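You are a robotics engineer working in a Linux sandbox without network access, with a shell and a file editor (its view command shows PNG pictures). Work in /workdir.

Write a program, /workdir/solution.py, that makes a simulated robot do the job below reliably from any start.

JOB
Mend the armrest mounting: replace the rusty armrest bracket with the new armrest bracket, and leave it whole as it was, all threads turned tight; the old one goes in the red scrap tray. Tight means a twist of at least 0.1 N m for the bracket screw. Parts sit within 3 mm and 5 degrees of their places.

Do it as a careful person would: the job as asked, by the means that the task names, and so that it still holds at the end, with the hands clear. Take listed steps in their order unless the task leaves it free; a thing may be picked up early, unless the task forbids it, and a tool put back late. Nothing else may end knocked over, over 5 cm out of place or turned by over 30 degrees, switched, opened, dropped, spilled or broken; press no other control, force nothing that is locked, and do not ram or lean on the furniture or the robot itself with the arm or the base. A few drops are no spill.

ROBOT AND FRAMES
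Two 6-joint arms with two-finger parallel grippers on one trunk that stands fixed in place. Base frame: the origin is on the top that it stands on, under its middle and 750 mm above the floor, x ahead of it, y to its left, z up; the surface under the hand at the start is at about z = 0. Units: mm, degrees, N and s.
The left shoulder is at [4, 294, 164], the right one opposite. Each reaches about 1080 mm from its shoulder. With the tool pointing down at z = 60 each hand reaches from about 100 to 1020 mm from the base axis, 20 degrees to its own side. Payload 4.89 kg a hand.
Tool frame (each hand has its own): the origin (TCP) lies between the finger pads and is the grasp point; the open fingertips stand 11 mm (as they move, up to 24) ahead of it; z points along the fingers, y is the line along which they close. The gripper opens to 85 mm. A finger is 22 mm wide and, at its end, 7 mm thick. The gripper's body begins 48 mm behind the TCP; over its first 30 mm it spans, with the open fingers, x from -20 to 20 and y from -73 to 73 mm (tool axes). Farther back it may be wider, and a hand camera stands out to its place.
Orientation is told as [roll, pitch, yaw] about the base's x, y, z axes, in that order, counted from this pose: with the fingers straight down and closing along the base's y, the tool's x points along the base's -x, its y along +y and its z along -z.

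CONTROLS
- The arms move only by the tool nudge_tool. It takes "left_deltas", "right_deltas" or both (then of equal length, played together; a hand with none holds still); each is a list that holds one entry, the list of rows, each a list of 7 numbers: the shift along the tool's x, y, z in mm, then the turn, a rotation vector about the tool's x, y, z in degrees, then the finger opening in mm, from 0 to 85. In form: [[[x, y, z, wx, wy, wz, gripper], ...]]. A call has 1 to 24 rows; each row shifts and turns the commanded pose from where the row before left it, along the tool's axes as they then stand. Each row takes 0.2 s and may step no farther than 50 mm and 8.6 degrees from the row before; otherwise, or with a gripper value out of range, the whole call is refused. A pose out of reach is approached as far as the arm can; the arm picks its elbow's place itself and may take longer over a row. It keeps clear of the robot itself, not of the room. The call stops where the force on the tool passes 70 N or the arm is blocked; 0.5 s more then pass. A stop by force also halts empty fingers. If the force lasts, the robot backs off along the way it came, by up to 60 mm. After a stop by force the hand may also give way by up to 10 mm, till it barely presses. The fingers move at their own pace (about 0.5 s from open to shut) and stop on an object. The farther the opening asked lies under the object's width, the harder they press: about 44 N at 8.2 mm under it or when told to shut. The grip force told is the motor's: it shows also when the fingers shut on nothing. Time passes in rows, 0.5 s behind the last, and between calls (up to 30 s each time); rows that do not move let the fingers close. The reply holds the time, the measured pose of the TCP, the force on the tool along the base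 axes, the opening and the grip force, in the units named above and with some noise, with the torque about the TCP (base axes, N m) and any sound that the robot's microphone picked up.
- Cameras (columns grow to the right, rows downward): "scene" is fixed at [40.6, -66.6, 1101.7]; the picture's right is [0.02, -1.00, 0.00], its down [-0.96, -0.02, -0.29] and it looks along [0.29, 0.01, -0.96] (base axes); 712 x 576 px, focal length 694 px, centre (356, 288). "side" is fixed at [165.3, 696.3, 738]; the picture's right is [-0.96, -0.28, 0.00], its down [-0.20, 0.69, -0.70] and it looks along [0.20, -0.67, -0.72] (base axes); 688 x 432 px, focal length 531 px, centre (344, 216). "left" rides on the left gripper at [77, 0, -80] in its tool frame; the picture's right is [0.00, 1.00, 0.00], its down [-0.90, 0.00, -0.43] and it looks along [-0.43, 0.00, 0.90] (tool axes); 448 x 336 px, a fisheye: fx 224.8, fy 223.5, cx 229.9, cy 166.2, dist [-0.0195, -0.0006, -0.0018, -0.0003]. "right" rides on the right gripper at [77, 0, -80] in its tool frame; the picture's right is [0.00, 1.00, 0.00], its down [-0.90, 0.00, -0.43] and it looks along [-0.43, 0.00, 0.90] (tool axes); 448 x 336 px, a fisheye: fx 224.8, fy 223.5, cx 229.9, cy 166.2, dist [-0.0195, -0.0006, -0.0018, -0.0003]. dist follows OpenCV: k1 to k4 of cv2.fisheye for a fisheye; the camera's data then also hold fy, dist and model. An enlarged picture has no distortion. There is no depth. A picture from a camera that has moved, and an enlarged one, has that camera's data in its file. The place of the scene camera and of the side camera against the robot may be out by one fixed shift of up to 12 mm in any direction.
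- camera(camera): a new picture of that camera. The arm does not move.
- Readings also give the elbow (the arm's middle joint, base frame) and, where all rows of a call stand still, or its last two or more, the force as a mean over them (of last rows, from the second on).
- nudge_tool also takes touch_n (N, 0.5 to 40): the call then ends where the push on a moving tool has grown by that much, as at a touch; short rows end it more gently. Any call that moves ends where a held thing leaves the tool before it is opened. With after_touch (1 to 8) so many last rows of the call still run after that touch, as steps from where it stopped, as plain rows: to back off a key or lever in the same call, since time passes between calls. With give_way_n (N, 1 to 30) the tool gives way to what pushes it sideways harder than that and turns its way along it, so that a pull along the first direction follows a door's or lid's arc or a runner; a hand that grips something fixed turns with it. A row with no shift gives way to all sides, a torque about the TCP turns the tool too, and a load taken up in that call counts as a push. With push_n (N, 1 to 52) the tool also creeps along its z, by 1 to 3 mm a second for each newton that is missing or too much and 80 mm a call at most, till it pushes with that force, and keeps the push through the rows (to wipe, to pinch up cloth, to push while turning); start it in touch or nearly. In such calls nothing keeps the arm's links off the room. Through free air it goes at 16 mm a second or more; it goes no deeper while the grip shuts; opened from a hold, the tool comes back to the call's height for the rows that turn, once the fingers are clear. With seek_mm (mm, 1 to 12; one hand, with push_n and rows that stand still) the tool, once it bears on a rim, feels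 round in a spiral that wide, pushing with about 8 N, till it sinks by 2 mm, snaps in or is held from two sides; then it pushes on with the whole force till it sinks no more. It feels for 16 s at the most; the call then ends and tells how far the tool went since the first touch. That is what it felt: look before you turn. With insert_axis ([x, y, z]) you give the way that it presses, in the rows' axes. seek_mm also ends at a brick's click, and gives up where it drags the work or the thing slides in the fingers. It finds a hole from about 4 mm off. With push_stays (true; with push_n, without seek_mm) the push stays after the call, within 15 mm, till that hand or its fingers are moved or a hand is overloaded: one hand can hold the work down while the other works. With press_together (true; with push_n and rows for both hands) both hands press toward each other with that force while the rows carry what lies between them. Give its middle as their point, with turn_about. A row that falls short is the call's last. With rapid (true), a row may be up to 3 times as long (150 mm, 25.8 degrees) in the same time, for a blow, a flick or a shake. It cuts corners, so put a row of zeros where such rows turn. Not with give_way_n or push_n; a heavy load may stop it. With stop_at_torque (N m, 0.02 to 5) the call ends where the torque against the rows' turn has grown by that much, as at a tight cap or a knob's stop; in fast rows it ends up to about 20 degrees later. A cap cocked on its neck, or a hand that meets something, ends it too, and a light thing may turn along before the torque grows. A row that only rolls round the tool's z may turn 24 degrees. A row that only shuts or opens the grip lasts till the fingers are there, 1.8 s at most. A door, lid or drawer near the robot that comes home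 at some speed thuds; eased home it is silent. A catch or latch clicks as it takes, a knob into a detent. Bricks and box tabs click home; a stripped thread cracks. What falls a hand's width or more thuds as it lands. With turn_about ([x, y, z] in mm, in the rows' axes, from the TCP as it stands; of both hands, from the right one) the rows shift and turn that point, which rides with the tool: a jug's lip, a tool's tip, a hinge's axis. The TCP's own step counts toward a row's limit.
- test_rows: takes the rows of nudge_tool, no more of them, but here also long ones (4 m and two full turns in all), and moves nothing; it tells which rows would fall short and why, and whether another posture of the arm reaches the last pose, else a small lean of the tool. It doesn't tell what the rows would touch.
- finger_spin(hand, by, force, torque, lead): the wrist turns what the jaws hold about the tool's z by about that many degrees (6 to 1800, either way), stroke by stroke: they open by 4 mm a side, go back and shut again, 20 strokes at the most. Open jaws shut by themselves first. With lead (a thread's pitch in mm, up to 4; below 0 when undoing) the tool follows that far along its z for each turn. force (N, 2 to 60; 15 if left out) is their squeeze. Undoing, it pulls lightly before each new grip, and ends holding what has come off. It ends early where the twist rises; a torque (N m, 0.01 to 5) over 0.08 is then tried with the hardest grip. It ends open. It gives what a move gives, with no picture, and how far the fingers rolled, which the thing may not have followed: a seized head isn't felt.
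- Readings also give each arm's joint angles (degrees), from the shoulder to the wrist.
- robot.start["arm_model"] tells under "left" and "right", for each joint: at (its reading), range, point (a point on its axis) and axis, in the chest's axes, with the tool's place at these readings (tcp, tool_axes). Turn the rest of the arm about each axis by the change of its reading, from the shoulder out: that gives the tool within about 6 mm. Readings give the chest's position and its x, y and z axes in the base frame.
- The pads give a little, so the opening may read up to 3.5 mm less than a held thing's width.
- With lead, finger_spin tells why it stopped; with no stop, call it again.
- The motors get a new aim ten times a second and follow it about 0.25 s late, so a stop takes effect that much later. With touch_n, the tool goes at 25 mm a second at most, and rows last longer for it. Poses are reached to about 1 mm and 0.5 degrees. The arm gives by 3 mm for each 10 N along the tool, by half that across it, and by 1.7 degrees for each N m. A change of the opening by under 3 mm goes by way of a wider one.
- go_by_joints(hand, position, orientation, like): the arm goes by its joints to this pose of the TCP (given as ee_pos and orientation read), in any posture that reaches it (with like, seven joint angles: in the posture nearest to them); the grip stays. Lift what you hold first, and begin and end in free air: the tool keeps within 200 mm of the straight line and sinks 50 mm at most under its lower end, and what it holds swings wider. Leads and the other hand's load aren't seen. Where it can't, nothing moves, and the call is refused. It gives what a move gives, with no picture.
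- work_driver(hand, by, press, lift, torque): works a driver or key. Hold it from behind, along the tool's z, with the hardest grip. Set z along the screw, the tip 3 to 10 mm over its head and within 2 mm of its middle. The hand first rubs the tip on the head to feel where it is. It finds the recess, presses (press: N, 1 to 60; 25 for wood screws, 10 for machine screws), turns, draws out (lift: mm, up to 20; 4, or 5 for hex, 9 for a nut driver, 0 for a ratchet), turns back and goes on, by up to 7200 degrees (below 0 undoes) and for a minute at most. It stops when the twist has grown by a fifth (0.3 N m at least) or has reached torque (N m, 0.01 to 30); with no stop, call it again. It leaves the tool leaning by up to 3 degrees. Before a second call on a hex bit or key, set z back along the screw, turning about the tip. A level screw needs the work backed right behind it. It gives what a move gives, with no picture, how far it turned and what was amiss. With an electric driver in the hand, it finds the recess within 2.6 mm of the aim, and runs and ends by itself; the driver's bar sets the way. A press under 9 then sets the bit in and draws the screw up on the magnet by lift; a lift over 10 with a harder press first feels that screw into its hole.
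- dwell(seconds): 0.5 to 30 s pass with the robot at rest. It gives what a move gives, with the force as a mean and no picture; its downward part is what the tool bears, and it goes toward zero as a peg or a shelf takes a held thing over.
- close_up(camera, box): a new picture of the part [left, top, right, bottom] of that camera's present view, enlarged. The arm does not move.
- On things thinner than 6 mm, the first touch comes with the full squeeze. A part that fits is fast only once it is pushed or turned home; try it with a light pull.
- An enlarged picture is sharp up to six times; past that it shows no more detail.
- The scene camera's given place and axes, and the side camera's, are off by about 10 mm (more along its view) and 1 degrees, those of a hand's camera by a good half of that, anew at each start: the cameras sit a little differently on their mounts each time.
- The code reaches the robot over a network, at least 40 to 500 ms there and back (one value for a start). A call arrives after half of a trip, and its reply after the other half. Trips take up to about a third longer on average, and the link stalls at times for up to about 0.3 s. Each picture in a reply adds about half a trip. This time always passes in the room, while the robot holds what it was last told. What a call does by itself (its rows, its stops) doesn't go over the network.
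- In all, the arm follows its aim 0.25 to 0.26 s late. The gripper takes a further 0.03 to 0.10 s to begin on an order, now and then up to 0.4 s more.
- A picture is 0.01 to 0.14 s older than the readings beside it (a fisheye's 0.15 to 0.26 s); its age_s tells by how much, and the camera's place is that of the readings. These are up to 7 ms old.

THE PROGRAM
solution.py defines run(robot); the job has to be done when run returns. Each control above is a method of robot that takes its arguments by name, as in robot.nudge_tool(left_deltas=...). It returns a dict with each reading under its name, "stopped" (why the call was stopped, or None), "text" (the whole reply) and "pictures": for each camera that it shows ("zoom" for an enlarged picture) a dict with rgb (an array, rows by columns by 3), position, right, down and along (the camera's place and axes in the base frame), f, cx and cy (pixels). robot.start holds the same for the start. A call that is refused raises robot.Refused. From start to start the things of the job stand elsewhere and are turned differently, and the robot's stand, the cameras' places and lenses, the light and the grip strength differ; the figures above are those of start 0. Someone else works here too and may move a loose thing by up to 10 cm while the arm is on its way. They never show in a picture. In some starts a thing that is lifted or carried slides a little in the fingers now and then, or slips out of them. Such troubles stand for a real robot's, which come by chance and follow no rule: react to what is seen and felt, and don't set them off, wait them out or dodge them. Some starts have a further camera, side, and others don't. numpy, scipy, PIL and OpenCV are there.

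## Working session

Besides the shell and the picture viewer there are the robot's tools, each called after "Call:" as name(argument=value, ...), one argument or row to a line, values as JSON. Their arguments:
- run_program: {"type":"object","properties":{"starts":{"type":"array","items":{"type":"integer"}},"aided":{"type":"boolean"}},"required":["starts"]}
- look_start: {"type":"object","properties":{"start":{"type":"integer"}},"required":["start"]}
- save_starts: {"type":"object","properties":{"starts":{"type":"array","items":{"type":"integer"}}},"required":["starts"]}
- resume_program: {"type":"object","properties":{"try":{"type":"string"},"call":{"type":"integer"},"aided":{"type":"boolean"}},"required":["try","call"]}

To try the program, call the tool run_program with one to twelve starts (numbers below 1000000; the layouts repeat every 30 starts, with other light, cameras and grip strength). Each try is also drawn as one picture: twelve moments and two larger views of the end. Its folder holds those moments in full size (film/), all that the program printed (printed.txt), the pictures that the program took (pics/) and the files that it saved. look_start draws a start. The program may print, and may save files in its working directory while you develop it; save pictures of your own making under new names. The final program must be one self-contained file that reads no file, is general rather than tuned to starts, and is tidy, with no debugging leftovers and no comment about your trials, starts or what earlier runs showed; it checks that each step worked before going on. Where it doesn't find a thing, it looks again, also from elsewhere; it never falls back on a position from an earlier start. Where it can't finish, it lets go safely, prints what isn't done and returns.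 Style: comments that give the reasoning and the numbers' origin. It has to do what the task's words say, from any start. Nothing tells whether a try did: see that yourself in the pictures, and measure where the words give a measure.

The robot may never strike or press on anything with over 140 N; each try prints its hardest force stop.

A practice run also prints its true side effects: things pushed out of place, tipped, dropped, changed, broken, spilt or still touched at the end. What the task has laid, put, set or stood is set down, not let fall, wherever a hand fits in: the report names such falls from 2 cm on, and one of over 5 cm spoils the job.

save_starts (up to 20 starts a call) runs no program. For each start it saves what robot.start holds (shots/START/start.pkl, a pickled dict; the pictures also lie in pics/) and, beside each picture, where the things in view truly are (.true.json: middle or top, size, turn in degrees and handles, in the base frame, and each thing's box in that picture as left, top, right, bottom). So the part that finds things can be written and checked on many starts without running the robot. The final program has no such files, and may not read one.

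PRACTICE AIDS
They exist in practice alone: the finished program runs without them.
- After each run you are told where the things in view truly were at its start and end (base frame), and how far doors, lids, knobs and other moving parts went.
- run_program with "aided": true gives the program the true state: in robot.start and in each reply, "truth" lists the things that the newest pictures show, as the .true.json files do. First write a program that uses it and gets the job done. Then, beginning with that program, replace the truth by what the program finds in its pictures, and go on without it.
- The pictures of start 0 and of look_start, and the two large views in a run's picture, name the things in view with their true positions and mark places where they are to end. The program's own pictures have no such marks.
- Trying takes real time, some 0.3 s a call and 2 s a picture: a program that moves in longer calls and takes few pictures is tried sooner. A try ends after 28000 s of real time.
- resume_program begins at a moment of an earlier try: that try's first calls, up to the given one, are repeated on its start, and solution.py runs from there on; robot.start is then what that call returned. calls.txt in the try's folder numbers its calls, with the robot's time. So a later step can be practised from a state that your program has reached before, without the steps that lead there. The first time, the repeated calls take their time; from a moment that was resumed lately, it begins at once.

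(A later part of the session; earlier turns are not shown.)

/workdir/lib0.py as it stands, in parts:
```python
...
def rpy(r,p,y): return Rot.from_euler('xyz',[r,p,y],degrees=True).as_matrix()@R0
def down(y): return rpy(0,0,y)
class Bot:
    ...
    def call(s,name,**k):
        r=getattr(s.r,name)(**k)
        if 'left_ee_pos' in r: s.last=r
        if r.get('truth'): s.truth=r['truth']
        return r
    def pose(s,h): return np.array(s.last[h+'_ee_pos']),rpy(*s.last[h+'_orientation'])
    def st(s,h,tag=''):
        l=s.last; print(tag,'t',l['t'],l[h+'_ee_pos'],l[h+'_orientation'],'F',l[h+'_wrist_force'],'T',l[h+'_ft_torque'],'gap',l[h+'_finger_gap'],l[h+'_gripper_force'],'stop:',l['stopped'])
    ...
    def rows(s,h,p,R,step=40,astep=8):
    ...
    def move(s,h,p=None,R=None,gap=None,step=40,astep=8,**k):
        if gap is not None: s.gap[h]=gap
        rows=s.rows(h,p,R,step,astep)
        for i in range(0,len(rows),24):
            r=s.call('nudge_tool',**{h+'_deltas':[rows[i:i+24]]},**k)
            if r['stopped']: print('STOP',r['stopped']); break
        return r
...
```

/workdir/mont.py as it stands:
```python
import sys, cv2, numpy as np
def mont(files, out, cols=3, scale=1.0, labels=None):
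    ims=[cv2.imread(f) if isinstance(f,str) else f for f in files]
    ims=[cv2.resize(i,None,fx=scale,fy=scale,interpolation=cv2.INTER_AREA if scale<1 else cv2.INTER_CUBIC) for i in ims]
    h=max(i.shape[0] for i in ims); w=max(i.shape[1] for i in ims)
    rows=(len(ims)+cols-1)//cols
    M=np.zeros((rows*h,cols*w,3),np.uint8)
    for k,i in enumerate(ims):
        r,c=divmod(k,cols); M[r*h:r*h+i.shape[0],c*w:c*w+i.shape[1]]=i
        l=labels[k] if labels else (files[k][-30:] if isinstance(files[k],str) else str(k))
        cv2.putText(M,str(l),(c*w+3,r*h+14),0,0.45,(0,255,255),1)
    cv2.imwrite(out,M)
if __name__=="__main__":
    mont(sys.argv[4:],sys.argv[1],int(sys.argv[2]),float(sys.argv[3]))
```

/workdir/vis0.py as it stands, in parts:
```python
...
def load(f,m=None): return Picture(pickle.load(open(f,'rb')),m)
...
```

Call:
run_program(
  starts=[1,3,4,5,6,7,9,10,11,12,14,16],
  aided=true,
)

```text
start 1: the program ran to its end; ended at 109 s after 106 calls; force stops 0; side effects: none; picture: runs/020_start1/film.png
truly, at the start (base frame, mm): armrest bracket middle [264.0, 203.0, 37.0], turned -116.0 degrees; armrest bracket middle [405.0, -330.0, 79.0], turned 90.0 degrees; screw cover middle [405.0, 5.0, 84.0], turned -90.0 degrees; screw cover middle [405.0, -305.0, 84.0], turned -90.0 degrees; rusty armrest bracket middle [405.0, 30.0, 79.0], turned -90.0 degrees; scrap top [333.0, 404.0, 4.0], turned -90.0 degrees; seat leaflet middle [601.0, 339.0, 133.0], turned -92.0 degrees; screw block middle [465.0, 190.0, 6.0], turned -90.0 degrees; typist seat middle [405.0, -150.0, 43.0], turned -90.0 degrees; cross screwdriver middle [423.0, 536.0, 101.0], turned -1.0 degrees; electric cross screwdriver middle [339.0, 538.0, 159.0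], turned -1.0 degrees; red scrap tray middle [333.0, 404.0, 13.0], turned -90.0 degrees; bracket rest middle [264.0, 203.0, 14.0], turned -116.0 degrees; way bar (green end pushed in: it drives in; red: o middle [339.0, 543.0, 108.0], slid to -5.0 (shut -5.0, open 5.0); tool block middle [382.0, 536.0, 35.0], turned -1.0 degrees; electric cross screwdriver shaft middle [339.0, 537.0, 55.0], turned to 0.0 degrees (shut 0.0, open 360.0)
truly, at the end (base frame, mm): armrest bracket middle [264.0, 203.0, 37.0], turned -116.0 degrees; armrest bracket middle [405.0, -330.0, 79.0], turned 90.0 degrees; screw cover middle [405.0, 5.0, 84.0], turned -90.0 degrees; screw cover middle [405.0, -305.0, 84.0], turned -90.0 degrees; rusty armrest bracket middle [405.0, 30.0, 79.0], turned -90.0 degrees; scrap top [333.0, 404.0, 4.0], turned -90.0 degrees; typist seat middle [405.0, -150.0, 43.0], turned -90.0 degrees; screw block middle [465.0, 190.0, 6.0], turned -90.0 degrees; bracket rest middle [264.0, 203.0, 14.0], turned -116.0 degrees; seat leaflet middle [604.0, 338.0, 133.0], turned -91.0 degrees
truly, parts that move: way bar (green end pushed in: it drives in; red: o slides from -5 (shut) to 5 (open) mm: -5 at the start, -5 to -5 on the way, -5 at the end; electric cross screwdriver shaft turns from 0 (shut) to 360 (open) degrees: 0 at the start, 0 to 0 on the way, 0 at the end
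MISS [400. 190. 230.] 4 1 [14.8, -12.4, 0.0, 118.3, 105.8, 90.5, 14.7]
MISS [460. 190. 103.] 4 0 [13.0, 5.0, 0.0, 123.0, 127.9, 90.0, 12.9]
new [264.0, 203.0, 37.0] 64.0 [12.2, -25.3, 0.0, 146.2, 120.8, 90.0, 76.2]
driver {'name': 'electric cross screwdriver', 'centre': [339.0, 538.0, 159.0], 'size': [42.0, 42.0, 134.0], 'yaw': -1.0, 'tilt': 0, 'foot_top_z': [92.0, 226.0]}

start 3: the program ran to its end; ended at 117 s after 106 calls; force stops 0; side effects: none; picture: runs/020_start3/film.png
truly, at the start (base frame, mm): armrest bracket middle [239.0, 84.0, 37.0], turned -63.0 degrees; armrest bracket middle [355.0, -430.0, 79.0], turned 90.0 degrees; screw cover middle [355.0, -95.0, 84.0], turned -90.0 degrees; screw cover middle [355.0, -405.0, 84.0], turned -90.0 degrees; rusty armrest bracket middle [355.0, -70.0, 79.0], turned -90.0 degrees; scrap top [248.0, 299.0, 4.0], turned -94.0 degrees; seat leaflet middle [563.0, 253.0, 133.0], turned -85.0 degrees; screw block middle [415.0, 90.0, 6.0], turned -90.0 degrees; typist seat middle [355.0, -250.0, 43.0], turned -90.0 degrees; bracket rest middle [239.0, 84.0, 14.0], turned -63.0 degrees; cross screwdriver middle [364.0, 447.0, 101.0], turned 1.0 degrees
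truly, at the end (base frame, mm): armrest bracket middle [239.0, 84.0, 37.0], turned -63.0 degrees; armrest bracket middle [355.0, -430.0, 79.0], turned 90.0 degrees; screw cover middle [355.0, -95.0, 84.0], turned -90.0 degrees; screw cover middle [355.0, -405.0, 84.0], turned -90.0 degrees; rusty armrest bracket middle [355.0, -70.0, 79.0], turned -90.0 degrees; scrap top [248.0, 299.0, 4.0], turned -94.0 degrees; screw block middle [415.0, 90.0, 6.0], turned -90.0 degrees; bracket rest middle [239.0, 84.0, 14.0], turned -63.0 degrees; typist seat middle [355.0, -250.0, 43.0], turned -90.0 degrees; seat leaflet middle [563.0, 253.0, 133.0], turned -85.0 degrees
truly, parts that move: way bar (green end pushed in: it drives in; red: o slides from -5 (shut) to 5 (open) mm: -5 at the start, -5 to -5 on the way, -5 at the end; electric cross screwdriver shaft turns from 0 (shut) to 360 (open) degrees: 0 at the start, 0 to 0 on the way, 0 at the end
new [239.0, 84.0, 37.0] 117.0 [38.9, -13.5, 0.0, 140.2, 127.1, 89.8, 155.7]
driver {'name': 'electric cross screwdriver', 'centre': [280.0, 446.0, 159.0], 'size': [42.0, 42.0, 134.0], 'yaw': 1.0, 'tilt': 0, 'foot_top_z': [92.0, 226.0]}

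start 4: the program ran to its end; ended at 114 s after 106 calls; force stops 0; side effects: none; picture: runs/020_start4/film.png
truly, at the start (base frame, mm): armrest bracket middle [323.0, 178.0, 37.0], turned -82.0 degrees; armrest bracket middle [405.0, -330.0, 79.0], turned 90.0 degrees; screw cover middle [405.0, 5.0, 84.0], turned -90.0 degrees; screw cover middle [405.0, -305.0, 84.0], turned -90.0 degrees; rusty armrest bracket middle [405.0, 30.0, 79.0], turned -90.0 degrees; scrap top [349.0, 358.0, 4.0], turned -85.0 degrees; seat leaflet middle [606.0, 354.0, 133.0], turned -89.0 degrees; cross screwdriver middle [422.0, 529.0, 101.0], turned -11.0 degrees; typist seat middle [405.0, -150.0, 43.0], turned -90.0 degrees; electric cross screwdriver middle [340.0, 546.0, 159.0], turned -11.0 degrees; screw block middle [465.0, 190.0, 6.0], turned -90.0 degrees; way bar (green end pushed in: it drives in; red: o middle [341.0, 550.0, 108.0], slid to -5.0 (shut -5.0, open 5.0); tool block middle [382.0, 537.0, 35.0], turned -11.0 degrees; red scrap tray middle [349.0, 358.0, 13.0], turned -85.0 degrees; electric cross screwdriver shaft middle [340.0, 545.0, 55.0], turned to 0.0 degrees (shut 0.0, open 360.0)
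truly, at the end (base frame, mm): armrest bracket middle [323.0, 178.0, 37.0], turned -82.0 degrees; armrest bracket middle [405.0, -330.0, 79.0], turned 90.0 degrees; screw cover middle [405.0, 5.0, 84.0], turned -90.0 degrees; screw cover middle [405.0, -305.0, 84.0], turned -90.0 degrees; rusty armrest bracket middle [405.0, 30.0, 79.0], turned -90.0 degrees; scrap top [349.0, 358.0, 4.0], turned -85.0 degrees; typist seat middle [405.0, -150.0, 43.0], turned -90.0 degrees; bracket rest middle [323.0, 178.0, 14.0], turned -82.0 degrees; screw block middle [465.0, 190.0, 6.0], turned -90.0 degrees
truly, parts that move: way bar (green end pushed in: it drives in; red: o slides from -5 (shut) to 5 (open) mm: -5 at the start, -5 to -5 on the way, -5 at the end; electric cross screwdriver shaft turns from 0 (shut) to 360 (open) degrees: 0 at the start, 0 to 0 on the way, 0 at the end
MISS [269. 480. 461.] 4 0 [-44.7, -31.9, 0.0, 93.2, 54.0, 97.5, -44.2]
MISS [460. 190. 103.] 5 0 [13.3, 4.0, 0.0, 124.1, 128.2, 90.2, 13.3]
new [323.0, 178.0, 37.0] 98.0 [14.6, -16.5, 0.0, 141.7, 125.2, 89.4, 112.8]
driver {'name': 'electric cross screwdriver', 'centre': [340.0, 546.0, 159.0], 'size': [42.0, 42.0, 134.0], 'yaw': -11.0, 'tilt': 0, 'foot_top_z': [92.0, 226.0]}

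start 5: the program ran to its end; ended at 122 s after 106 calls; force stops 0; side effects: none; picture: runs/020_start5/film.png
truly, at the start (base frame, mm): armrest bracket middle [239.0, 49.0, 37.0], turned -89.0 degrees; armrest bracket middle [405.0, -430.0, 79.0], turned 90.0 degrees; screw cover middle [405.0, -95.0, 84.0], turned -90.0 degrees; screw cover middle [405.0, -405.0, 84.0], turned -90.0 degrees; rusty armrest bracket middle [405.0, -70.0, 79.0], turned -90.0 degrees; scrap top [359.0, 264.0, 4.0], turned -77.0 degrees; seat leaflet middle [620.0, 207.0, 133.0], turned -88.0 degrees; screw block middle [465.0, 90.0, 6.0], turned -90.0 degrees; typist seat middle [405.0, -250.0, 43.0], turned -90.0 degrees; red scrap tray middle [359.0, 264.0, 13.0], turned -77.0 degrees
truly, at the end (base frame, mm): armrest bracket middle [239.0, 49.0, 37.0], turned -89.0 degrees; armrest bracket middle [405.0, -430.0, 79.0], turned 90.0 degrees; screw cover middle [405.0, -95.0, 84.0], turned -90.0 degrees; screw cover middle [405.0, -405.0, 84.0], turned -90.0 degrees; rusty armrest bracket middle [405.0, -70.0, 79.0], turned -90.0 degrees; scrap top [359.0, 264.0, 4.0], turned -77.0 degrees; screw block middle [465.0, 90.0, 6.0], turned -90.0 degrees; bracket rest middle [239.0, 49.0, 14.0], turned -89.0 degrees; seat leaflet middle [620.0, 207.0, 133.0], turned -88.0 degrees; typist seat middle [405.0, -250.0, 43.0], turned -90.0 degrees; red scrap tray middle [359.0, 264.0, 13.0], turned -77.0 degrees
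truly, parts that move: way bar (green end pushed in: it drives in; red: o slides from -5 (shut) to 5 (open) mm: -5 at the start, -5 to -5 on the way, -5 at the end; electric cross screwdriver shaft turns from 0 (shut) to 360 (open) degrees: 0 at the start, 0 to 0 on the way, 0 at the end
new [239.0, 49.0, 37.0] 91.0 [41.4, -7.8, 0.0, 135.0, 127.4, 90.2, 132.5]
driver {'name': 'electric cross screwdriver', 'centre': [244.0, 428.0, 159.0], 'size': [42.0, 42.0, 134.0], 'yaw': -2.0, 'tilt': 0, 'foot_top_z': [92.0, 226.0]}

start 6: the program ran to its end; ended at 106 s after 106 calls; force stops 0; side effects: none; picture: runs/020_start6/film.png
truly, at the start (base frame, mm): armrest bracket middle [231.0, 154.0, 37.0], turned -103.0 degrees; armrest bracket middle [405.0, -380.0, 79.0], turned 90.0 degrees; screw cover middle [405.0, -45.0, 84.0], turned -90.0 degrees; screw cover middle [405.0, -355.0, 84.0], turned -90.0 degrees; rusty armrest bracket middle [405.0, -20.0, 79.0], turned -90.0 degrees; scrap top [329.0, 334.0, 4.0], turned -96.0 degrees; seat leaflet middle [619.0, 329.0, 133.0], turned -91.0 degrees; typist seat middle [405.0, -200.0, 43.0], turned -90.0 degrees; screw block middle [465.0, 140.0, 6.0], turned -90.0 degrees; red scrap tray middle [329.0, 334.0, 13.0], turned -96.0 degrees; cross screwdriver middle [322.0, 487.0, 101.0], turned -1.0 degrees
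truly, at the end (base frame, mm): armrest bracket middle [231.0, 154.0, 37.0], turned -103.0 degrees; armrest bracket middle [405.0, -380.0, 79.0], turned 90.0 degrees; screw cover middle [405.0, -45.0, 84.0], turned -90.0 degrees; screw cover middle [405.0, -355.0, 84.0], turned -90.0 degrees; rusty armrest bracket middle [405.0, -20.0, 79.0], turned -90.0 degrees; scrap top [329.0, 334.0, 4.0], turned -96.0 degrees; screw block middle [465.0, 140.0, 6.0], turned -90.0 degrees; typist seat middle [405.0, -200.0, 43.0], turned -90.0 degrees; bracket rest middle [231.0, 154.0, 14.0], turned -103.0 degrees
truly, parts that move: way bar (green end pushed in: it drives in; red: o slides from -5 (shut) to 5 (open) mm: -5 at the start, -5 to -5 on the way, -5 at the end; electric cross screwdriver shaft turns from 0 (shut) to 360 (open) degrees: 0 at the start, 0 to 0 on the way, 0 at the end
new [231.0, 154.0, 37.0] 77.0 [24.9, -24.6, 0.0, 145.8, 121.2, 90.1, 102.0]
driver {'name': 'electric cross screwdriver', 'centre': [238.0, 490.0, 159.0], 'size': [42.0, 42.0, 134.0], 'yaw': -1.0, 'tilt': 0, 'foot_top_z': [92.0, 226.0]}

start 7: the program ran to its end; ended at 103 s after 106 calls; force stops 0; side effects: none; picture: runs/020_start7/film.png
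truly, at the start (base frame, mm): armrest bracket middle [271.0, 208.0, 37.0], turned -105.0 degrees; armrest bracket middle [405.0, -330.0, 79.0], turned 90.0 degrees; screw cover middle [405.0, 5.0, 84.0], turned -90.0 degrees; screw cover middle [405.0, -305.0, 84.0], turned -90.0 degrees; rusty armrest bracket middle [405.0, 30.0, 79.0], turned -90.0 degrees; scrap top [345.0, 410.0, 4.0], turned -90.0 degrees; seat leaflet middle [602.0, 339.0, 133.0], turned -89.0 degrees; cross screwdriver middle [427.0, 553.0, 101.0], turned 3.0 degrees; typist seat middle [405.0, -150.0, 43.0], turned -90.0 degrees; electric cross screwdriver middle [343.0, 551.0, 159.0], turned 3.0 degrees; way bar (green end pushed in: it drives in; red: o middle [343.0, 555.0, 108.0], slid to -5.0 (shut -5.0, open 5.0); screw block middle [465.0, 190.0, 6.0], turned -90.0 degrees; tool block middle [386.0, 551.0, 35.0], turned 3.0 degrees; electric cross screwdriver shaft middle [343.0, 550.0, 55.0], turned to 0.0 degrees (shut 0.0, open 360.0); red scrap tray middle [345.0, 410.0, 13.0], turned -90.0 degrees
truly, at the end (base frame, mm): armrest bracket middle [271.0, 208.0, 37.0], turned -105.0 degrees; armrest bracket middle [405.0, -330.0, 79.0], turned 90.0 degrees; screw cover middle [405.0, 5.0, 84.0], turned -90.0 degrees; screw cover middle [405.0, -305.0, 84.0], turned -90.0 degrees; rusty armrest bracket middle [405.0, 30.0, 79.0], turned -90.0 degrees; scrap top [345.0, 410.0, 4.0], turned -90.0 degrees; typist seat middle [405.0, -150.0, 43.0], turned -90.0 degrees; screw block middle [465.0, 190.0, 6.0], turned -90.0 degrees; bracket rest middle [271.0, 208.0, 14.0], turned -105.0 degrees; seat leaflet middle [602.0, 339.0, 133.0], turned -89.0 degrees
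truly, parts that move: way bar (green end pushed in: it drives in; red: o slides from -5 (shut) to 5 (open) mm: -5 at the start, -5 to -5 on the way, -5 at the end; electric cross screwdriver shaft turns from 0 (shut) to 360 (open) degrees: 0 at the start, 0 to 0 on the way, 0 at the end
new [271.0, 208.0, 37.0] 75.0 [10.2, -26.8, 0.0, 146.8, 120.0, 89.6, 85.1]
driver {'name': 'electric cross screwdriver', 'centre': [343.0, 551.0, 159.0], 'size': [42.0, 42.0, 134.0], 'yaw': 3.0, 'tilt': 0, 'foot_top_z': [92.0, 226.0]}

start 9: the program ran to its end; ended at 102 s after 106 calls; force stops 0; side effects: none; picture: runs/020_start9/film.png
truly, at the start (base frame, mm): armrest bracket middle [207.0, 192.0, 37.0], turned -94.0 degrees; armrest bracket middle [405.0, -330.0, 79.0], turned 90.0 degrees; screw cover middle [405.0, 5.0, 84.0], turned -90.0 degrees; screw cover middle [405.0, -305.0, 84.0], turned -90.0 degrees; rusty armrest bracket middle [405.0, 30.0, 79.0], turned -90.0 degrees; scrap top [359.0, 397.0, 4.0], turned -93.0 degrees; typist seat middle [405.0, -150.0, 43.0], turned -90.0 degrees; seat leaflet middle [614.0, 368.0, 133.0], turned -90.0 degrees; screw block middle [465.0, 190.0, 6.0], turned -90.0 degrees; cross screwdriver middle [434.0, 525.0, 101.0], turned 0.0 degrees; electric cross screwdriver middle [350.0, 525.0, 159.0], turned 0.0 degrees; red scrap tray middle [359.0, 397.0, 13.0], turned -93.0 degrees; way bar (green end pushed in: it drives in; red: o middle [350.0, 530.0, 108.0], slid to -5.0 (shut -5.0, open 5.0)
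truly, at the end (base frame, mm): armrest bracket middle [207.0, 192.0, 37.0], turned -94.0 degrees; armrest bracket middle [405.0, -330.0, 79.0], turned 90.0 degrees; screw cover middle [405.0, 5.0, 84.0], turned -90.0 degrees; screw cover middle [405.0, -305.0, 84.0], turned -90.0 degrees; rusty armrest bracket middle [405.0, 30.0, 79.0], turned -90.0 degrees; scrap top [359.0, 397.0, 4.0], turned -93.0 degrees; typist seat middle [405.0, -150.0, 43.0], turned -90.0 degrees; screw block middle [465.0, 190.0, 6.0], turned -90.0 degrees; bracket rest middle [207.0, 192.0, 14.0], turned -94.0 degrees
truly, parts that move: way bar (green end pushed in: it drives in; red: o slides from -5 (shut) to 5 (open) mm: -5 at the start, -5 to -5 on the way, -5 at the end; electric cross screwdriver shaft turns from 0 (shut) to 360 (open) degrees: 0 at the start, 0 to 0 on the way, 0 at the end
new [207.0, 192.0, 37.0] 86.0 [18.5, -37.4, 0.0, 150.6, 113.2, 89.9, 104.5]
driver {'name': 'electric cross screwdriver', 'centre': [350.0, 525.0, 159.0], 'size': [42.0, 42.0, 134.0], 'yaw': 0.0, 'tilt': 0, 'foot_top_z': [92.0, 226.0]}

start 10: the program ran to its end; ended at 111 s after 106 calls; force stops 0; side effects: none; picture: runs/020_start10/film.png
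truly, at the start (base frame, mm): armrest bracket middle [251.0, 97.0, 37.0], turned -97.0 degrees; armrest bracket middle [405.0, -430.0, 79.0], turned 90.0 degrees; screw cover middle [405.0, -95.0, 84.0], turned -90.0 degrees; screw cover middle [405.0, -405.0, 84.0], turned -90.0 degrees; rusty armrest bracket middle [405.0, -70.0, 79.0], turned -90.0 degrees; scrap top [256.0, 260.0, 4.0], turned -93.0 degrees; seat leaflet middle [625.0, 218.0, 133.0], turned -91.0 degrees; screw block middle [465.0, 90.0, 6.0], turned -90.0 degrees; typist seat middle [405.0, -250.0, 43.0], turned -90.0 degrees; cross screwdriver middle [398.0, 422.0, 101.0], turned -15.0 degrees; electric cross screwdriver middle [317.0, 445.0, 159.0], turned -15.0 degrees; bracket rest middle [251.0, 97.0, 14.0], turned -97.0 degrees
truly, at the end (base frame, mm): armrest bracket middle [251.0, 97.0, 37.0], turned -97.0 degrees; armrest bracket middle [405.0, -430.0, 79.0], turned 90.0 degrees; screw cover middle [405.0, -95.0, 84.0], turned -90.0 degrees; screw cover middle [405.0, -405.0, 84.0], turned -90.0 degrees; rusty armrest bracket middle [405.0, -70.0, 79.0], turned -90.0 degrees; scrap top [256.0, 260.0, 4.0], turned -93.0 degrees; screw block middle [465.0, 90.0, 6.0], turned -90.0 degrees; bracket rest middle [251.0, 97.0, 14.0], turned -97.0 degrees; seat leaflet middle [625.0, 218.0, 133.0], turned -91.0 degrees; typist seat middle [405.0, -250.0, 43.0], turned -90.0 degrees; red scrap tray middle [256.0, 260.0, 13.0], turned -93.0 degrees; cross screwdriver middle [398.0, 422.0, 101.0], turned -15.0 degrees
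truly, parts that move: way bar (green end pushed in: it drives in; red: o slides from -5 (shut) to 5 (open) mm: -5 at the start, -5 to -5 on the way, -5 at the end; electric cross screwdriver shaft turns from 0 (shut) to 360 (open) degrees: 0 at the start, 0 to 0 on the way, 0 at the end
new [251.0, 97.0, 37.0] 83.0 [32.9, -13.1, 0.0, 139.4, 126.4, 89.9, 116.0]
driver {'name': 'electric cross screwdriver', 'centre': [317.0, 445.0, 159.0], 'size': [42.0, 42.0, 134.0], 'yaw': -15.0, 'tilt': 0, 'foot_top_z': [92.0, 226.0]}

start 11: the program ran to its end; ended at 100 s after 106 calls; force stops 0; side effects: none; picture: runs/020_start11/film.png
truly, at the start (base frame, mm): armrest bracket middle [236.0, 76.0, 37.0], turned -110.0 degrees; armrest bracket middle [405.0, -430.0, 79.0], turned 90.0 degrees; screw cover middle [405.0, -95.0, 84.0], turned -90.0 degrees; screw cover middle [405.0, -405.0, 84.0], turned -90.0 degrees; rusty armrest bracket middle [405.0, -70.0, 79.0], turned -90.0 degrees; scrap top [258.0, 315.0, 4.0], turned -96.0 degrees; screw block middle [465.0, 90.0, 6.0], turned -90.0 degrees; seat leaflet middle [612.0, 281.0, 133.0], turned -90.0 degrees; typist seat middle [405.0, -250.0, 43.0], turned -90.0 degrees; bracket rest middle [236.0, 76.0, 14.0], turned -110.0 degrees; cross screwdriver middle [408.0, 457.0, 101.0], turned -2.0 degrees
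truly, at the end (base frame, mm): armrest bracket middle [236.0, 76.0, 37.0], turned -110.0 degrees; armrest bracket middle [405.0, -430.0, 79.0], turned 90.0 degrees; screw cover middle [405.0, -95.0, 84.0], turned -90.0 degrees; screw cover middle [405.0, -405.0, 84.0], turned -90.0 degrees; rusty armrest bracket middle [405.0, -70.0, 79.0], turned -90.0 degrees; scrap top [258.0, 315.0, 4.0], turned -96.0 degrees; screw block middle [465.0, 90.0, 6.0], turned -90.0 degrees; bracket rest middle [236.0, 76.0, 14.0], turned -110.0 degrees; typist seat middle [405.0, -250.0, 43.0], turned -90.0 degrees; seat leaflet middle [612.0, 281.0, 133.0], turned -90.0 degrees
truly, parts that move: way bar (green end pushed in: it drives in; red: o slides from -5 (shut) to 5 (open) mm: -5 at the start, -5 to -5 on the way, -5 at the end; electric cross screwdriver shaft turns from 0 (shut) to 360 (open) degrees: 0 at the start, 0 to 0 on the way, 0 at the end
new [236.0, 76.0, 37.0] 70.0 [37.4, -10.3, 0.0, 137.2, 127.1, 90.0, 107.4]
driver {'name': 'electric cross screwdriver', 'centre': [324.0, 461.0, 159.0], 'size': [42.0, 42.0, 134.0], 'yaw': -2.0, 'tilt': 0, 'foot_top_z': [92.0, 226.0]}

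start 12: the program ran to its end; ended at 145 s after 106 calls; force stops 0; side effects: none; picture: runs/020_start12/film.png
truly, at the start (base frame, mm): armrest bracket middle [246.0, 204.0, 37.0], turned -74.0 degrees; armrest bracket middle [405.0, -330.0, 79.0], turned 90.0 degrees; screw cover middle [405.0, 5.0, 84.0], turned -90.0 degrees; screw cover middle [405.0, -305.0, 84.0], turned -90.0 degrees; rusty armrest bracket middle [405.0, 30.0, 79.0], turned -90.0 degrees; scrap top [327.0, 393.0, 4.0], turned -90.0 degrees; seat leaflet middle [595.0, 306.0, 133.0], turned -90.0 degrees; typist seat middle [405.0, -150.0, 43.0], turned -90.0 degrees; screw block middle [465.0, 190.0, 6.0], turned -90.0 degrees; bracket rest middle [246.0, 204.0, 14.0], turned -74.0 degrees; red scrap tray middle [327.0, 393.0, 13.0], turned -90.0 degrees
truly, at the end (base frame, mm): armrest bracket middle [246.0, 204.0, 37.0], turned -74.0 degrees; armrest bracket middle [405.0, -330.0, 79.0], turned 90.0 degrees; screw cover middle [405.0, 5.0, 84.0], turned -90.0 degrees; screw cover middle [405.0, -305.0, 84.0], turned -90.0 degrees; rusty armrest bracket middle [405.0, 30.0, 79.0], turned -90.0 degrees; scrap top [327.0, 393.0, 4.0], turned -90.0 degrees; typist seat middle [405.0, -150.0, 43.0], turned -90.0 degrees; screw block middle [465.0, 190.0, 6.0], turned -90.0 degrees; bracket rest middle [246.0, 204.0, 14.0], turned -74.0 degrees; seat leaflet middle [605.0, 303.0, 133.0], turned -89.0 degrees
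truly, parts that move: way bar (green end pushed in: it drives in; red: o slides from -5 (shut) to 5 (open) mm: -5 at the start, -5 to -5 on the way, -5 at the end; electric cross screwdriver shaft turns from 0 (shut) to 360 (open) degrees: 0 at the start, 0 to 0 on the way, 0 at the end
MISS [400. 190. 230.] 5 0 [14.6, -11.9, 0.0, 117.7, 106.1, 90.0, 14.5]
new [246.0, 204.0, 37.0] 106.0 [14.1, -34.4, 0.0, 149.5, 115.0, 89.9, 120.1]
driver {'name': 'electric cross screwdriver', 'centre': [241.0, 532.0, 159.0], 'size': [42.0, 42.0, 134.0], 'yaw': 3.0, 'tilt': 0, 'foot_top_z': [92.0, 226.0]}
MISS [400   0 300] 4 0 [36.5, 4.8, 0.0, 92.4, 97.2, 89.9, 36.7]

start 14: the program ran to its end; ended at 105 s after 106 calls; force stops 0; side effects: none; picture: runs/020_start14/film.png
truly, at the start (base frame, mm): armrest bracket middle [173.0, 123.0, 37.0], turned -91.0 degrees; armrest bracket middle [355.0, -380.0, 79.0], turned 90.0 degrees; screw cover middle [355.0, -45.0, 84.0], turned -90.0 degrees; screw cover middle [355.0, -355.0, 84.0], turned -90.0 degrees; rusty armrest bracket middle [355.0, -20.0, 79.0], turned -90.0 degrees; scrap top [282.0, 284.0, 4.0], turned -92.0 degrees; seat leaflet middle [564.0, 270.0, 133.0], turned -87.0 degrees; typist seat middle [355.0, -200.0, 43.0], turned -90.0 degrees; screw block middle [415.0, 140.0, 6.0], turned -90.0 degrees; red scrap tray middle [282.0, 284.0, 13.0], turned -92.0 degrees; cross screwdriver middle [290.0, 491.0, 101.0], turned 14.0 degrees
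truly, at the end (base frame, mm): armrest bracket middle [173.0, 123.0, 37.0], turned -91.0 degrees; armrest bracket middle [355.0, -380.0, 79.0], turned 90.0 degrees; screw cover middle [355.0, -45.0, 84.0], turned -90.0 degrees; screw cover middle [355.0, -355.0, 84.0], turned -90.0 degrees; rusty armrest bracket middle [355.0, -20.0, 79.0], turned -90.0 degrees; scrap top [282.0, 284.0, 4.0], turned -92.0 degrees; typist seat middle [355.0, -200.0, 43.0], turned -90.0 degrees; screw block middle [415.0, 140.0, 6.0], turned -90.0 degrees; seat leaflet middle [564.0, 270.0, 133.0], turned -87.0 degrees; bracket rest middle [173.0, 123.0, 14.0], turned -91.0 degrees; red scrap tray middle [282.0, 284.0, 13.0], turned -92.0 degrees
truly, parts that move: way bar (green end pushed in: it drives in; red: o slides from -5 (shut) to 5 (open) mm: -5 at the start, -5 to -5 on the way, -5 at the end; electric cross screwdriver shaft turns from 0 (shut) to 360 (open) degrees: 0 at the start, 0 to 0 on the way, 0 at the end
new [173.0, 123.0, 37.0] 89.0 [38.4, -26.5, 0.0, 146.6, 120.2, 90.0, 127.0]
driver {'name': 'electric cross screwdriver', 'centre': [209.0, 472.0, 159.0], 'size': [42.0, 42.0, 134.0], 'yaw': 14.0, 'tilt': 0, 'foot_top_z': [92.0, 226.0]}
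MISS [209. 472. 320.] 33 12 [-64.1, -55.8, 0.0, 118.6, 62.7, 90.2, -38.6]
MISS [209. 472. 265.] 79 12 [-64.2, -55.8, 0.0, 118.6, 62.7, 90.2, -38.6]

start 16: the program ran to its end; ended at 119 s after 106 calls; force stops 0; side effects: none; picture: runs/020_start16/film.png
truly, at the start (base frame, mm): armrest bracket middle [153.0, 222.0, 37.0], turned -86.0 degrees; armrest bracket middle [355.0, -330.0, 79.0], turned 90.0 degrees; screw cover middle [355.0, 5.0, 84.0], turned -90.0 degrees; screw cover middle [355.0, -305.0, 84.0], turned -90.0 degrees; rusty armrest bracket middle [355.0, 30.0, 79.0], turned -90.0 degrees; scrap top [260.0, 388.0, 4.0], turned -98.0 degrees; seat leaflet middle [572.0, 324.0, 133.0], turned -90.0 degrees; typist seat middle [355.0, -150.0, 43.0], turned -90.0 degrees; screw block middle [415.0, 190.0, 6.0], turned -90.0 degrees; cross screwdriver middle [380.0, 555.0, 101.0], turned 8.0 degrees; electric cross screwdriver middle [297.0, 543.0, 159.0], turned 8.0 degrees; way bar (green end pushed in: it drives in; red: o middle [296.0, 548.0, 108.0], slid to -5.0 (shut -5.0, open 5.0)
truly, at the end (base frame, mm): armrest bracket middle [153.0, 222.0, 37.0], turned -86.0 degrees; armrest bracket middle [355.0, -330.0, 79.0], turned 90.0 degrees; screw cover middle [355.0, 5.0, 84.0], turned -90.0 degrees; screw cover middle [355.0, -305.0, 84.0], turned -90.0 degrees; rusty armrest bracket middle [355.0, 30.0, 79.0], turned -90.0 degrees; scrap top [260.0, 388.0, 4.0], turned -98.0 degrees; typist seat middle [355.0, -150.0, 43.0], turned -90.0 degrees; screw block middle [415.0, 190.0, 6.0], turned -90.0 degrees; seat leaflet middle [572.0, 324.0, 133.0], turned -90.0 degrees
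truly, parts that move: way bar (green end pushed in: it drives in; red: o slides from -5 (shut) to 5 (open) mm: -5 at the start, -5 to -5 on the way, -5 at the end; electric cross screwdriver shaft turns from 0 (shut) to 360 (open) degrees: 0 at the start, 0 to 0 on the way, 0 at the end
MISS [150. 258. 170.] 30 1 [15.0, -56.8, 0.0, 140.1, 83.1, 90.1, 107.8]
MISS [150. 258. 105.] 95 1 [15.0, -56.8, 0.0, 140.1, 83.1, 90.1, 107.8]
new [153.0, 222.0, 37.0] 94.0 [15.0, -56.8, 0.0, 140.1, 83.1, 90.1, 107.8]
MISS [260. 424. 230.] 168 3 [1.9, -59.5, 0.0, 135.9, 76.2, 90.2, 94.7]
driver {'name': 'electric cross screwdriver', 'centre': [297.0, 543.0, 159.0], 'size': [42.0, 42.0, 134.0], 'yaw': 8.0, 'tilt': 0, 'foot_top_z': [92.0, 226.0]}
```

```bash
cd /workdir; python3 - <<'E'
import pickle,numpy as np,os,glob
T=pickle.load(open('layouts.pkl','rb'))
for s in range(30):
    t=T[s]; n=t['armrest bracket']; y=np.radians(n[3]+180); S=np.array(n[:2])+36*np.array([np.cos(y),np.sin(y)])
    d=t['electric cross screwdriver']
    if d is None:
        for f in glob.glob(f'runs/0*_start{s}/T.pkl'):
            q=pickle.load(open(f,'rb')).get('electric cross screwdriver')
            if q: d=(*q['centre'],q['yaw'])
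    if d is None and t['cross screwdriver']:
        c=t['cross screwdriver']; d=(c[0]-84*np.cos(np.radians(c[3])),c[1]-84*np.sin(np.radians(c[3])),0,c[3])
    r=lambda p:int(np.hypot(p[0]-60,p[1]-420))
    tr=t['red scrap tray']
    print(s,'socket',S.round(),int(n[3]+180),'r',r(S),'| drv',None if d is None else (int(d[0]),int(d[1]),r(d)),'| tray r',tr and r((tr[0],tr[1]+36)),'| leaf-block',t['seat leaflet'][0]-t['screw block'][0])
E
python3 mont.py v/a.png 1 0.8 runs/020_start12/film.png
```

```text
0 socket [313. 124.] 75 r 389 | drv (263, 429, 203) | tray r 223 | leaf-block 163.0
1 socket [280. 235.] 64 r 287 | drv (339, 538, 302) | tray r 273 | leaf-block 136.0
2 socket [198. 226.] 126 r 237 | drv (278, 539, 248) | tray r 293 | leaf-block 157.0
3 socket [223. 116.] 117 r 344 | drv (280, 446, 221) | tray r None | leaf-block 148.0
4 socket [318. 214.] 98 r 330 | drv (340, 546, 307) | tray r 290 | leaf-block 141.0
5 socket [238.  85.] 91 r 379 | drv (244, 428, 184) | tray r 322 | leaf-block 155.0
6 socket [239. 189.] 77 r 292 | drv (238, 490, 191) | tray r 273 | leaf-block 154.0
7 socket [280. 243.] 75 r 282 | drv (343, 551, 311) | tray r 286 | leaf-block 137.0
8 socket [211. 145.] 82 r 314 | drv None | tray r None | leaf-block 146.0
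9 socket [210. 228.] 86 r 243 | drv (350, 525, 308) | tray r 299 | leaf-block 149.0
10 socket [255. 133.] 83 r 347 | drv (317, 445, 258) | tray r None | leaf-block 160.0
11 socket [248. 110.] 70 r 362 | drv (324, 461, 267) | tray r None | leaf-block 147.0
12 socket [236. 239.] 106 r 252 | drv (241, 532, 212) | tray r 267 | leaf-block 130.0
13 socket [171. 111.] 97 r 328 | drv (262, 362, 210) | tray r 253 | leaf-block 148.0
14 socket [174. 159.] 89 r 284 | drv (209, 472, 157) | tray r 243 | leaf-block 149.0
15 socket [187. 250.] 87 r 212 | drv (260, 562, 245) | tray r 234 | leaf-block 165.0
16 socket [150. 258.] 94 r 185 | drv (297, 543, 267) | tray r None | leaf-block 157.0
17 socket [286. 136.] 101 r 362 | drv (358, 414, 298) | tray r 310 | leaf-block 157.0
18 socket [308. 133.] 87 r 379 | drv (275, 417, 215) | tray r 233 | leaf-block 152.0
19 socket [247. 137.] 84 r 339 | drv (277, 457, 221) | tray r 250 | leaf-block 140.0
20 socket [291. 182.] 94 r 332 | drv None | tray r None | leaf-block 141.0
21 socket [266. 222.] 51 r 285 | drv (323, 557, 296) | tray r 279 | leaf-block 144.0
22 socket [337. 203.] 89 r 351 | drv (269, 519, 231) | tray r 302 | leaf-block 152.0
23 socket [272. 155.] 100 r 338 | drv (278, 482, 226) | tray r 257 | leaf-block 142.0
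24 socket [192. 213.] 98 r 245 | drv (263, 538, 234) | tray r 263 | leaf-block 146.0
25 socket [177. 207.] 77 r 242 | drv None | tray r None | leaf-block 155.0
26 socket [189. 193.] 100 r 260 | drv (320, 528, 281) | tray r None | leaf-block 146.0
27 socket [234. 260.] 89 r 236 | drv (177, 543, 169) | tray r 196 | leaf-block 158.0
28 socket [311. 119.] 99 r 392 | drv (265, 439, 205) | tray r 272 | leaf-block 152.0
29 socket [307. 200.] 76 r 330 | drv (331, 484, 278) | tray r None | leaf-block 144.0
```

View /workdir/v/a.png

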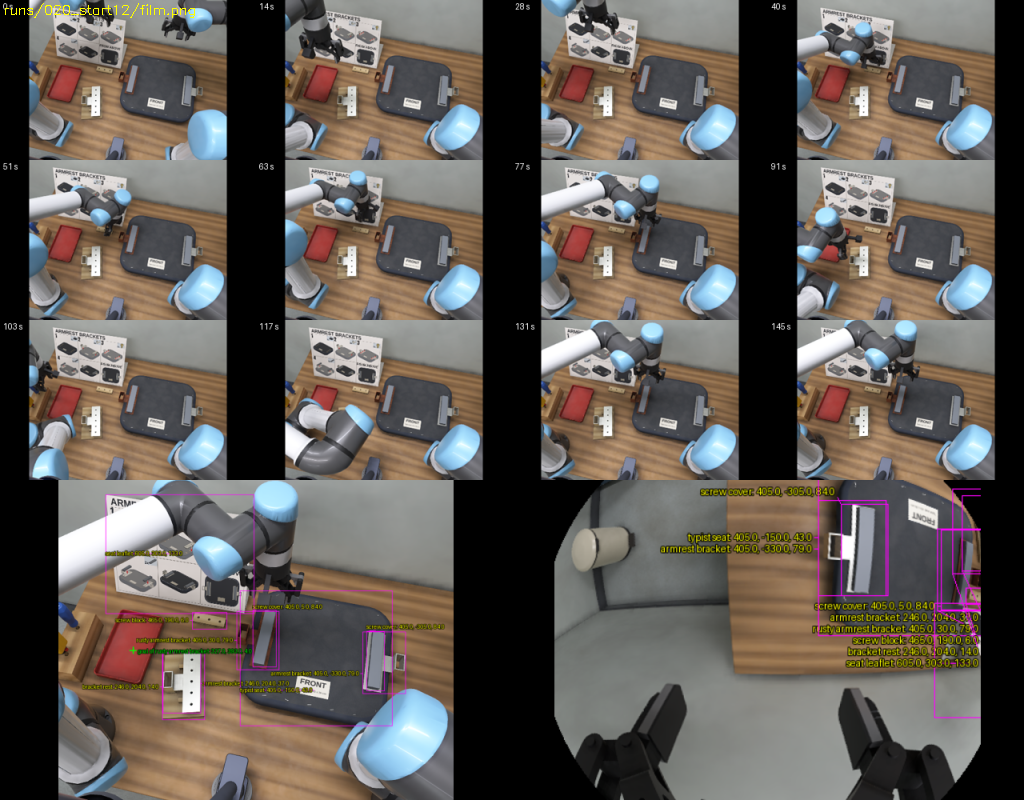

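```bash
cd /workdir; python3 - <<'E'
import pickle,numpy as np,glob
for s in (1,12):
    out=[]
    for n in 's0 s1 s2 c0 c1 c2 c3 c4 c5 c6 cover1 cover2 new1 tray driver1'.split():
        t=[x['centre'][0] for x in pickle.load(open(f'runs/020_start{s}/{n}.pkl','rb'))['truth'] if x['name']=='seat leaflet']; out.append((n,t[0] if t else None))
    print(s,out)
E=[[] for i in range(4)];A=[[] for i in range(4)]; ac=[]
for f in glob.glob('runs/020_start*/moves.pkl'):
    L=pickle.load(open(f,'rb')); e=np.array([m[1]-m[0] for m in L])
    for i,m in enumerate(L):
        if i: E[i%4].append(e[i]); A[i%4].append(m[2])
    ac.append(np.cumsum(e[1:],0)[-1])
for i in range(4): print([.3,1,3,10][i],np.std(E[i],0).round(2),np.std(A[i],0).round(2))
print('sum of 15',np.std(ac,0).round(2))
L=pickle.load(open('runs/020_start3/moves.pkl','rb'))
for m in L[:9]: print(m[0].round(2),m[1].round(2),m[2].round(2))
E
cat > e7.py <<'E'
L='left'
def test(b,poses,gap):
    p0,R0_=b.pose(L); rows=[]
    for p,R in poses:
        rows.append([*map(float,R0_.T@(np.array(p)-p0)),*map(float,Rot.from_matrix(R0_.T@R).as_rotvec(degrees=True)),gap]); p0,R0_=np.array(p,float),R
    return b.r.test_rows(left_deltas=[rows])
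def run(robot):
    b=Bot(robot); q,Q=b.pose(L); b.move(L,[q[0],q[1],420],step=50); b.move('right',[480,-480,400],down(0),step=50); b.move(L,[380,300,420],step=50)
    r=test(b,[([209,472,410],down(14)),([209,472,207],down(14))],65); print({k:v for k,v in r.items() if k!='truth'})
    r=test(b,[([300,472,410],down(14))],65); print({k:v for k,v in r.items() if k!='truth'})
    for P,y in (([177,543],0),([244,428],-2),([238,490],0),([263,429],15)):
        print(P,test(b,[([*P,410],down(y)),([*P,207],down(y))],65)['text'][:330])
    for P,y,z in (([150,258],94,61),([187,250],87,61),([245,355],90,50)):
        for lean in (0,15,25,35):
            R=rpy(0,-lean,y); print(P,lean,test(b,[([300,200,200],R),([*P,130],R),([*P,z],R)],66)['text'][:70])
    r=b.call('go_by_joints',hand=L,position=[209,472,410],orientation=[0,0,14]); b.st(L); print(r['left_joint angles'])
    print(test(b,[([209,472,207],down(14))],65)['text'][:200])
    j=list(r['left_joint angles'])
    if j[5]>0:
        j[4]=j[4]+180; j[5]=-90; j[6]=j[6]+(180 if j[6]<0 else -180)
        r=b.call('go_by_joints',hand=L,position=[230,472,420],orientation=[0,0,14],like=j); b.st(L); print(r['left_joint angles'])
    print(test(b,[([209,472,410],down(14)),([209,472,207],down(14)),([209,472,410],down(14)),([350,300,410],down(14)),([420,40,430],down(45)),([471,-95,280],down(0)),([240,-95,280],down(0))],65)['text'][:400])
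E
cat lib0.py e7.py > solution.py
```

```text
1 [('s0', None), ('s1', None), ('s2', None), ('c0', 601.0), ('c1', 601.0), ('c2', 604.0), ('c3', 604.0), ('c4', 604.0), ('c5', 604.0), ('c6', 604.0), ('cover1', 604.0), ('cover2', 604.0), ('new1', 604.0), ('tray', 604.0), ('driver1', 604.0)]
12 [('s0', None), ('s1', None), ('s2', None), ('c0', 595.0), ('c1', 595.0), ('c2', 605.0), ('c3', 605.0), ('c4', 605.0), ('c5', 605.0), ('c6', 605.0), ('cover1', 605.0), ('cover2', 605.0), ('new1', 605.0), ('tray', 605.0), ('driver1', None)]
0.3 [0.36 0.34 0.42] [0.05 0.06 0.02]
1 [0.46 0.54 0.52] [0.   0.04 0.01]
3 [0.53 0.52 0.6 ] [0.01 0.05 0.  ]
10 [0.5  0.5  0.56] [0.06 0.05 0.03]
sum of 15 [0.79 0.71 0.99]
[ 0.02 -0.3  -0.05] [-0.8  -0.3   0.09] [0. 0. 0.]
[-0.81  0.57  0.1 ] [ 0.1  0.  -0.1] [0. 0. 0.]
[-1.31 -2.54  0.92] [-1.7  -1.6  -0.11] [0. 0. 0.]
[ 9.33  3.55 -0.54] [ 9.41  4.2  -0.83] [ 0.  -0.1  0. ]
[-0.1  -0.27 -0.06] [ 0.09 -0.1   1.2 ] [0.  0.1 0. ]
[-0.09  0.81 -0.58] [ 0.   0.  -0.1] [0. 0. 0.]
[-0.28 -0.48  2.95] [-1.22 -0.6   2.19] [0. 0. 0.]
[-9.87  0.82  1.38] [-9.22  0.9   2.44] [0. 0. 0.]
[-0.16 -0.17 -0.19] [ 0.1  0.  -0.2] [0. 0. 0.]
```

Call:
run_program(
  starts=[14],
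)

```text
start 14: the program crashed; ended at 9 s after 24 calls; force stops 0; side effects: ts drivers power is still touched; picture: runs/021_start14/film.png
truly, at the start (base frame, mm): armrest bracket middle [173.0, 123.0, 37.0], turned -91.0 degrees; armrest bracket middle [355.0, -380.0, 79.0], turned 90.0 degrees; screw cover middle [355.0, -45.0, 84.0], turned -90.0 degrees; screw cover middle [355.0, -355.0, 84.0], turned -90.0 degrees; rusty armrest bracket middle [355.0, -20.0, 79.0], turned -90.0 degrees; scrap top [282.0, 284.0, 4.0], turned -92.0 degrees; seat leaflet middle [564.0, 270.0, 133.0], turned -87.0 degrees; typist seat middle [355.0, -200.0, 43.0], turned -90.0 degrees; screw block middle [415.0, 140.0, 6.0], turned -90.0 degrees; red scrap tray middle [282.0, 284.0, 13.0], turned -92.0 degrees; cross screwdriver middle [290.0, 491.0, 101.0], turned 14.0 degrees
truly, at the end (base frame, mm): armrest bracket middle [173.0, 123.0, 37.0], turned -91.0 degrees; armrest bracket middle [355.0, -380.0, 79.0], turned 90.0 degrees; screw cover middle [355.0, -45.0, 84.0], turned -90.0 degrees; screw cover middle [355.0, -355.0, 84.0], turned -90.0 degrees; rusty armrest bracket middle [355.0, -20.0, 79.0], turned -90.0 degrees; scrap top [282.0, 284.0, 4.0], turned -92.0 degrees; electric cross screwdriver middle [204.0, 499.0, 162.0], turned 6.0 degrees; cross screwdriver middle [286.0, 509.0, 105.0], turned 14.0 degrees; way bar (green end pushed in: it drives in; red: o middle [205.0, 495.0, 112.0], slid to -5.0 (shut -5.0, open 5.0); electric cross screwdriver shaft middle [207.0, 481.0, 60.0], turned to -0.0 degrees (shut 0.0, open 360.0); tool block middle [249.0, 487.0, 40.0], turned 14.0 degrees
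truly, parts that move: way bar (green end pushed in: it drives in; red: o slides from -5 (shut) to 5 (open) mm: -5 at the start, -5 to -5 on the way, -5 at the end; electric cross screwdriver shaft turns from 0 (shut) to 360 (open) degrees: 0 at the start, 0 to 0 on the way, -0 at the end
the last pose from here; it does with the tool turned by [-4.0, 15.0, 0.0] degrees about the base axes)", 'pictures': {}}
{'stopped': None, 'text': 'every row is in reach', 'every row is in reach': '', 'pictures': {}}
[177, 543] left hand would fall short: row 2 (row 2: the arm would meet the robot's body; short by 31.0 mm and 0.0 degrees; no clear posture reaches the last pose from here; it does with the tool turned by [-11.0, 11.0, 0.0] degrees about the base axes)
[244, 428] every row is in reach
[238, 490] left hand would fall short: row 2 (row 2: the arm would meet the robot's body; short by 39.0 mm and 0.0 degrees; no clear posture reaches the last pose from here; it does with the tool turned by [-11.0, 11.0, 0.0] degrees about the base axes)
[263, 429] every row is in reach
[150, 258] 0 left hand would fall short: row 2, 3 (row 2: the arm would meet the ro
[150, 258] 15 every row is in reach
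[150, 258] 25 every row is in reach
[150, 258] 35 every row is in reach
[187, 250] 0 left hand would fall short: row 3 (row 3: the arm would meet the robot
[187, 250] 15 every row is in reach
[187, 250] 25 every row is in reach
[187, 250] 35 every row is in reach
[245, 355] 0 left hand would fall short: row 2, 3 (row 2: the arm would meet the ro
[245, 355] 15 left hand would fall short: row 3 (row 3: the arm would meet the robot
[245, 355] 25 every row is in reach
[245, 355] 35 every row is in reach
 t 8.6 [209.2, 472.2, 409.8] [0.0, 0.1, 13.8] F [0.2, -0.3, -0.2] T [0.01, 0.01, -0.02] gap 85.3 0.1 stop: None
[-77.0, -52.1, 0.0, 106.8, 54.7, 90.1, -63.2]
left hand would fall short: row 1 (row 1: the arm would meet the robot's body; short by 124.0 mm and 0.0 degrees; no clear posture reaches the last pose from here; it does with the tool turned by [-4.
Traceback (most recent call last):
  File "solution.py", line 92, in run
    r=b.call('go_by_joints',hand=L,position=[230,472,420],orientation=[0,0,14],like=j); b.st(L); print(r['left_joint angles'])
  File "solution.py", line 13, in call
    r=getattr(s.r,name)(**k)
Refused: it found no way there; nothing moved
```

```bash
cd /workdir; head -c 1700 runs/021_start14/printed.txt
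```

```text
{'stopped': None, 'text': "left hand would fall short: row 2 (row 2: the arm would meet the robot's body; short by 133.0 mm and 0.0 degrees; no clear posture reaches the last pose from here; it does with the tool turned by [-4.0, 15.0, 0.0] degrees about the base axes)", 'left hand would fall short': "row 2 (row 2: the arm would meet the robot's body; short by 133.0 mm and 0.0 degrees; no clear posture reaches the last pose from here; it does with the tool turned by [-4.0, 15.0, 0.0] degrees about the base axes)", 'pictures': {}}
{'stopped': None, 'text': 'every row is in reach', 'every row is in reach': '', 'pictures': {}}
[177, 543] left hand would fall short: row 2 (row 2: the arm would meet the robot's body; short by 31.0 mm and 0.0 degrees; no clear posture reaches the last pose from here; it does with the tool turned by [-11.0, 11.0, 0.0] degrees about the base axes)
[244, 428] every row is in reach
[238, 490] left hand would fall short: row 2 (row 2: the arm would meet the robot's body; short by 39.0 mm and 0.0 degrees; no clear posture reaches the last pose from here; it does with the tool turned by [-11.0, 11.0, 0.0] degrees about the base axes)
[263, 429] every row is in reach
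[150, 258] 0 left hand would fall short: row 2, 3 (row 2: the arm would meet the ro
[150, 258] 15 every row is in reach
[150, 258] 25 every row is in reach
[150, 258] 35 every row is in reach
[187, 250] 0 left hand would fall short: row 3 (row 3: the arm would meet the robot
[187, 250] 15 every row is in reach
[187, 250] 25 every row is in reach
[187, 250] 35 every row is in reach
[245, 355] 0 left hand would fall short: row 2, 3 (row 2: the arm would meet the ro
[245, 355] 15 left hand wo
```

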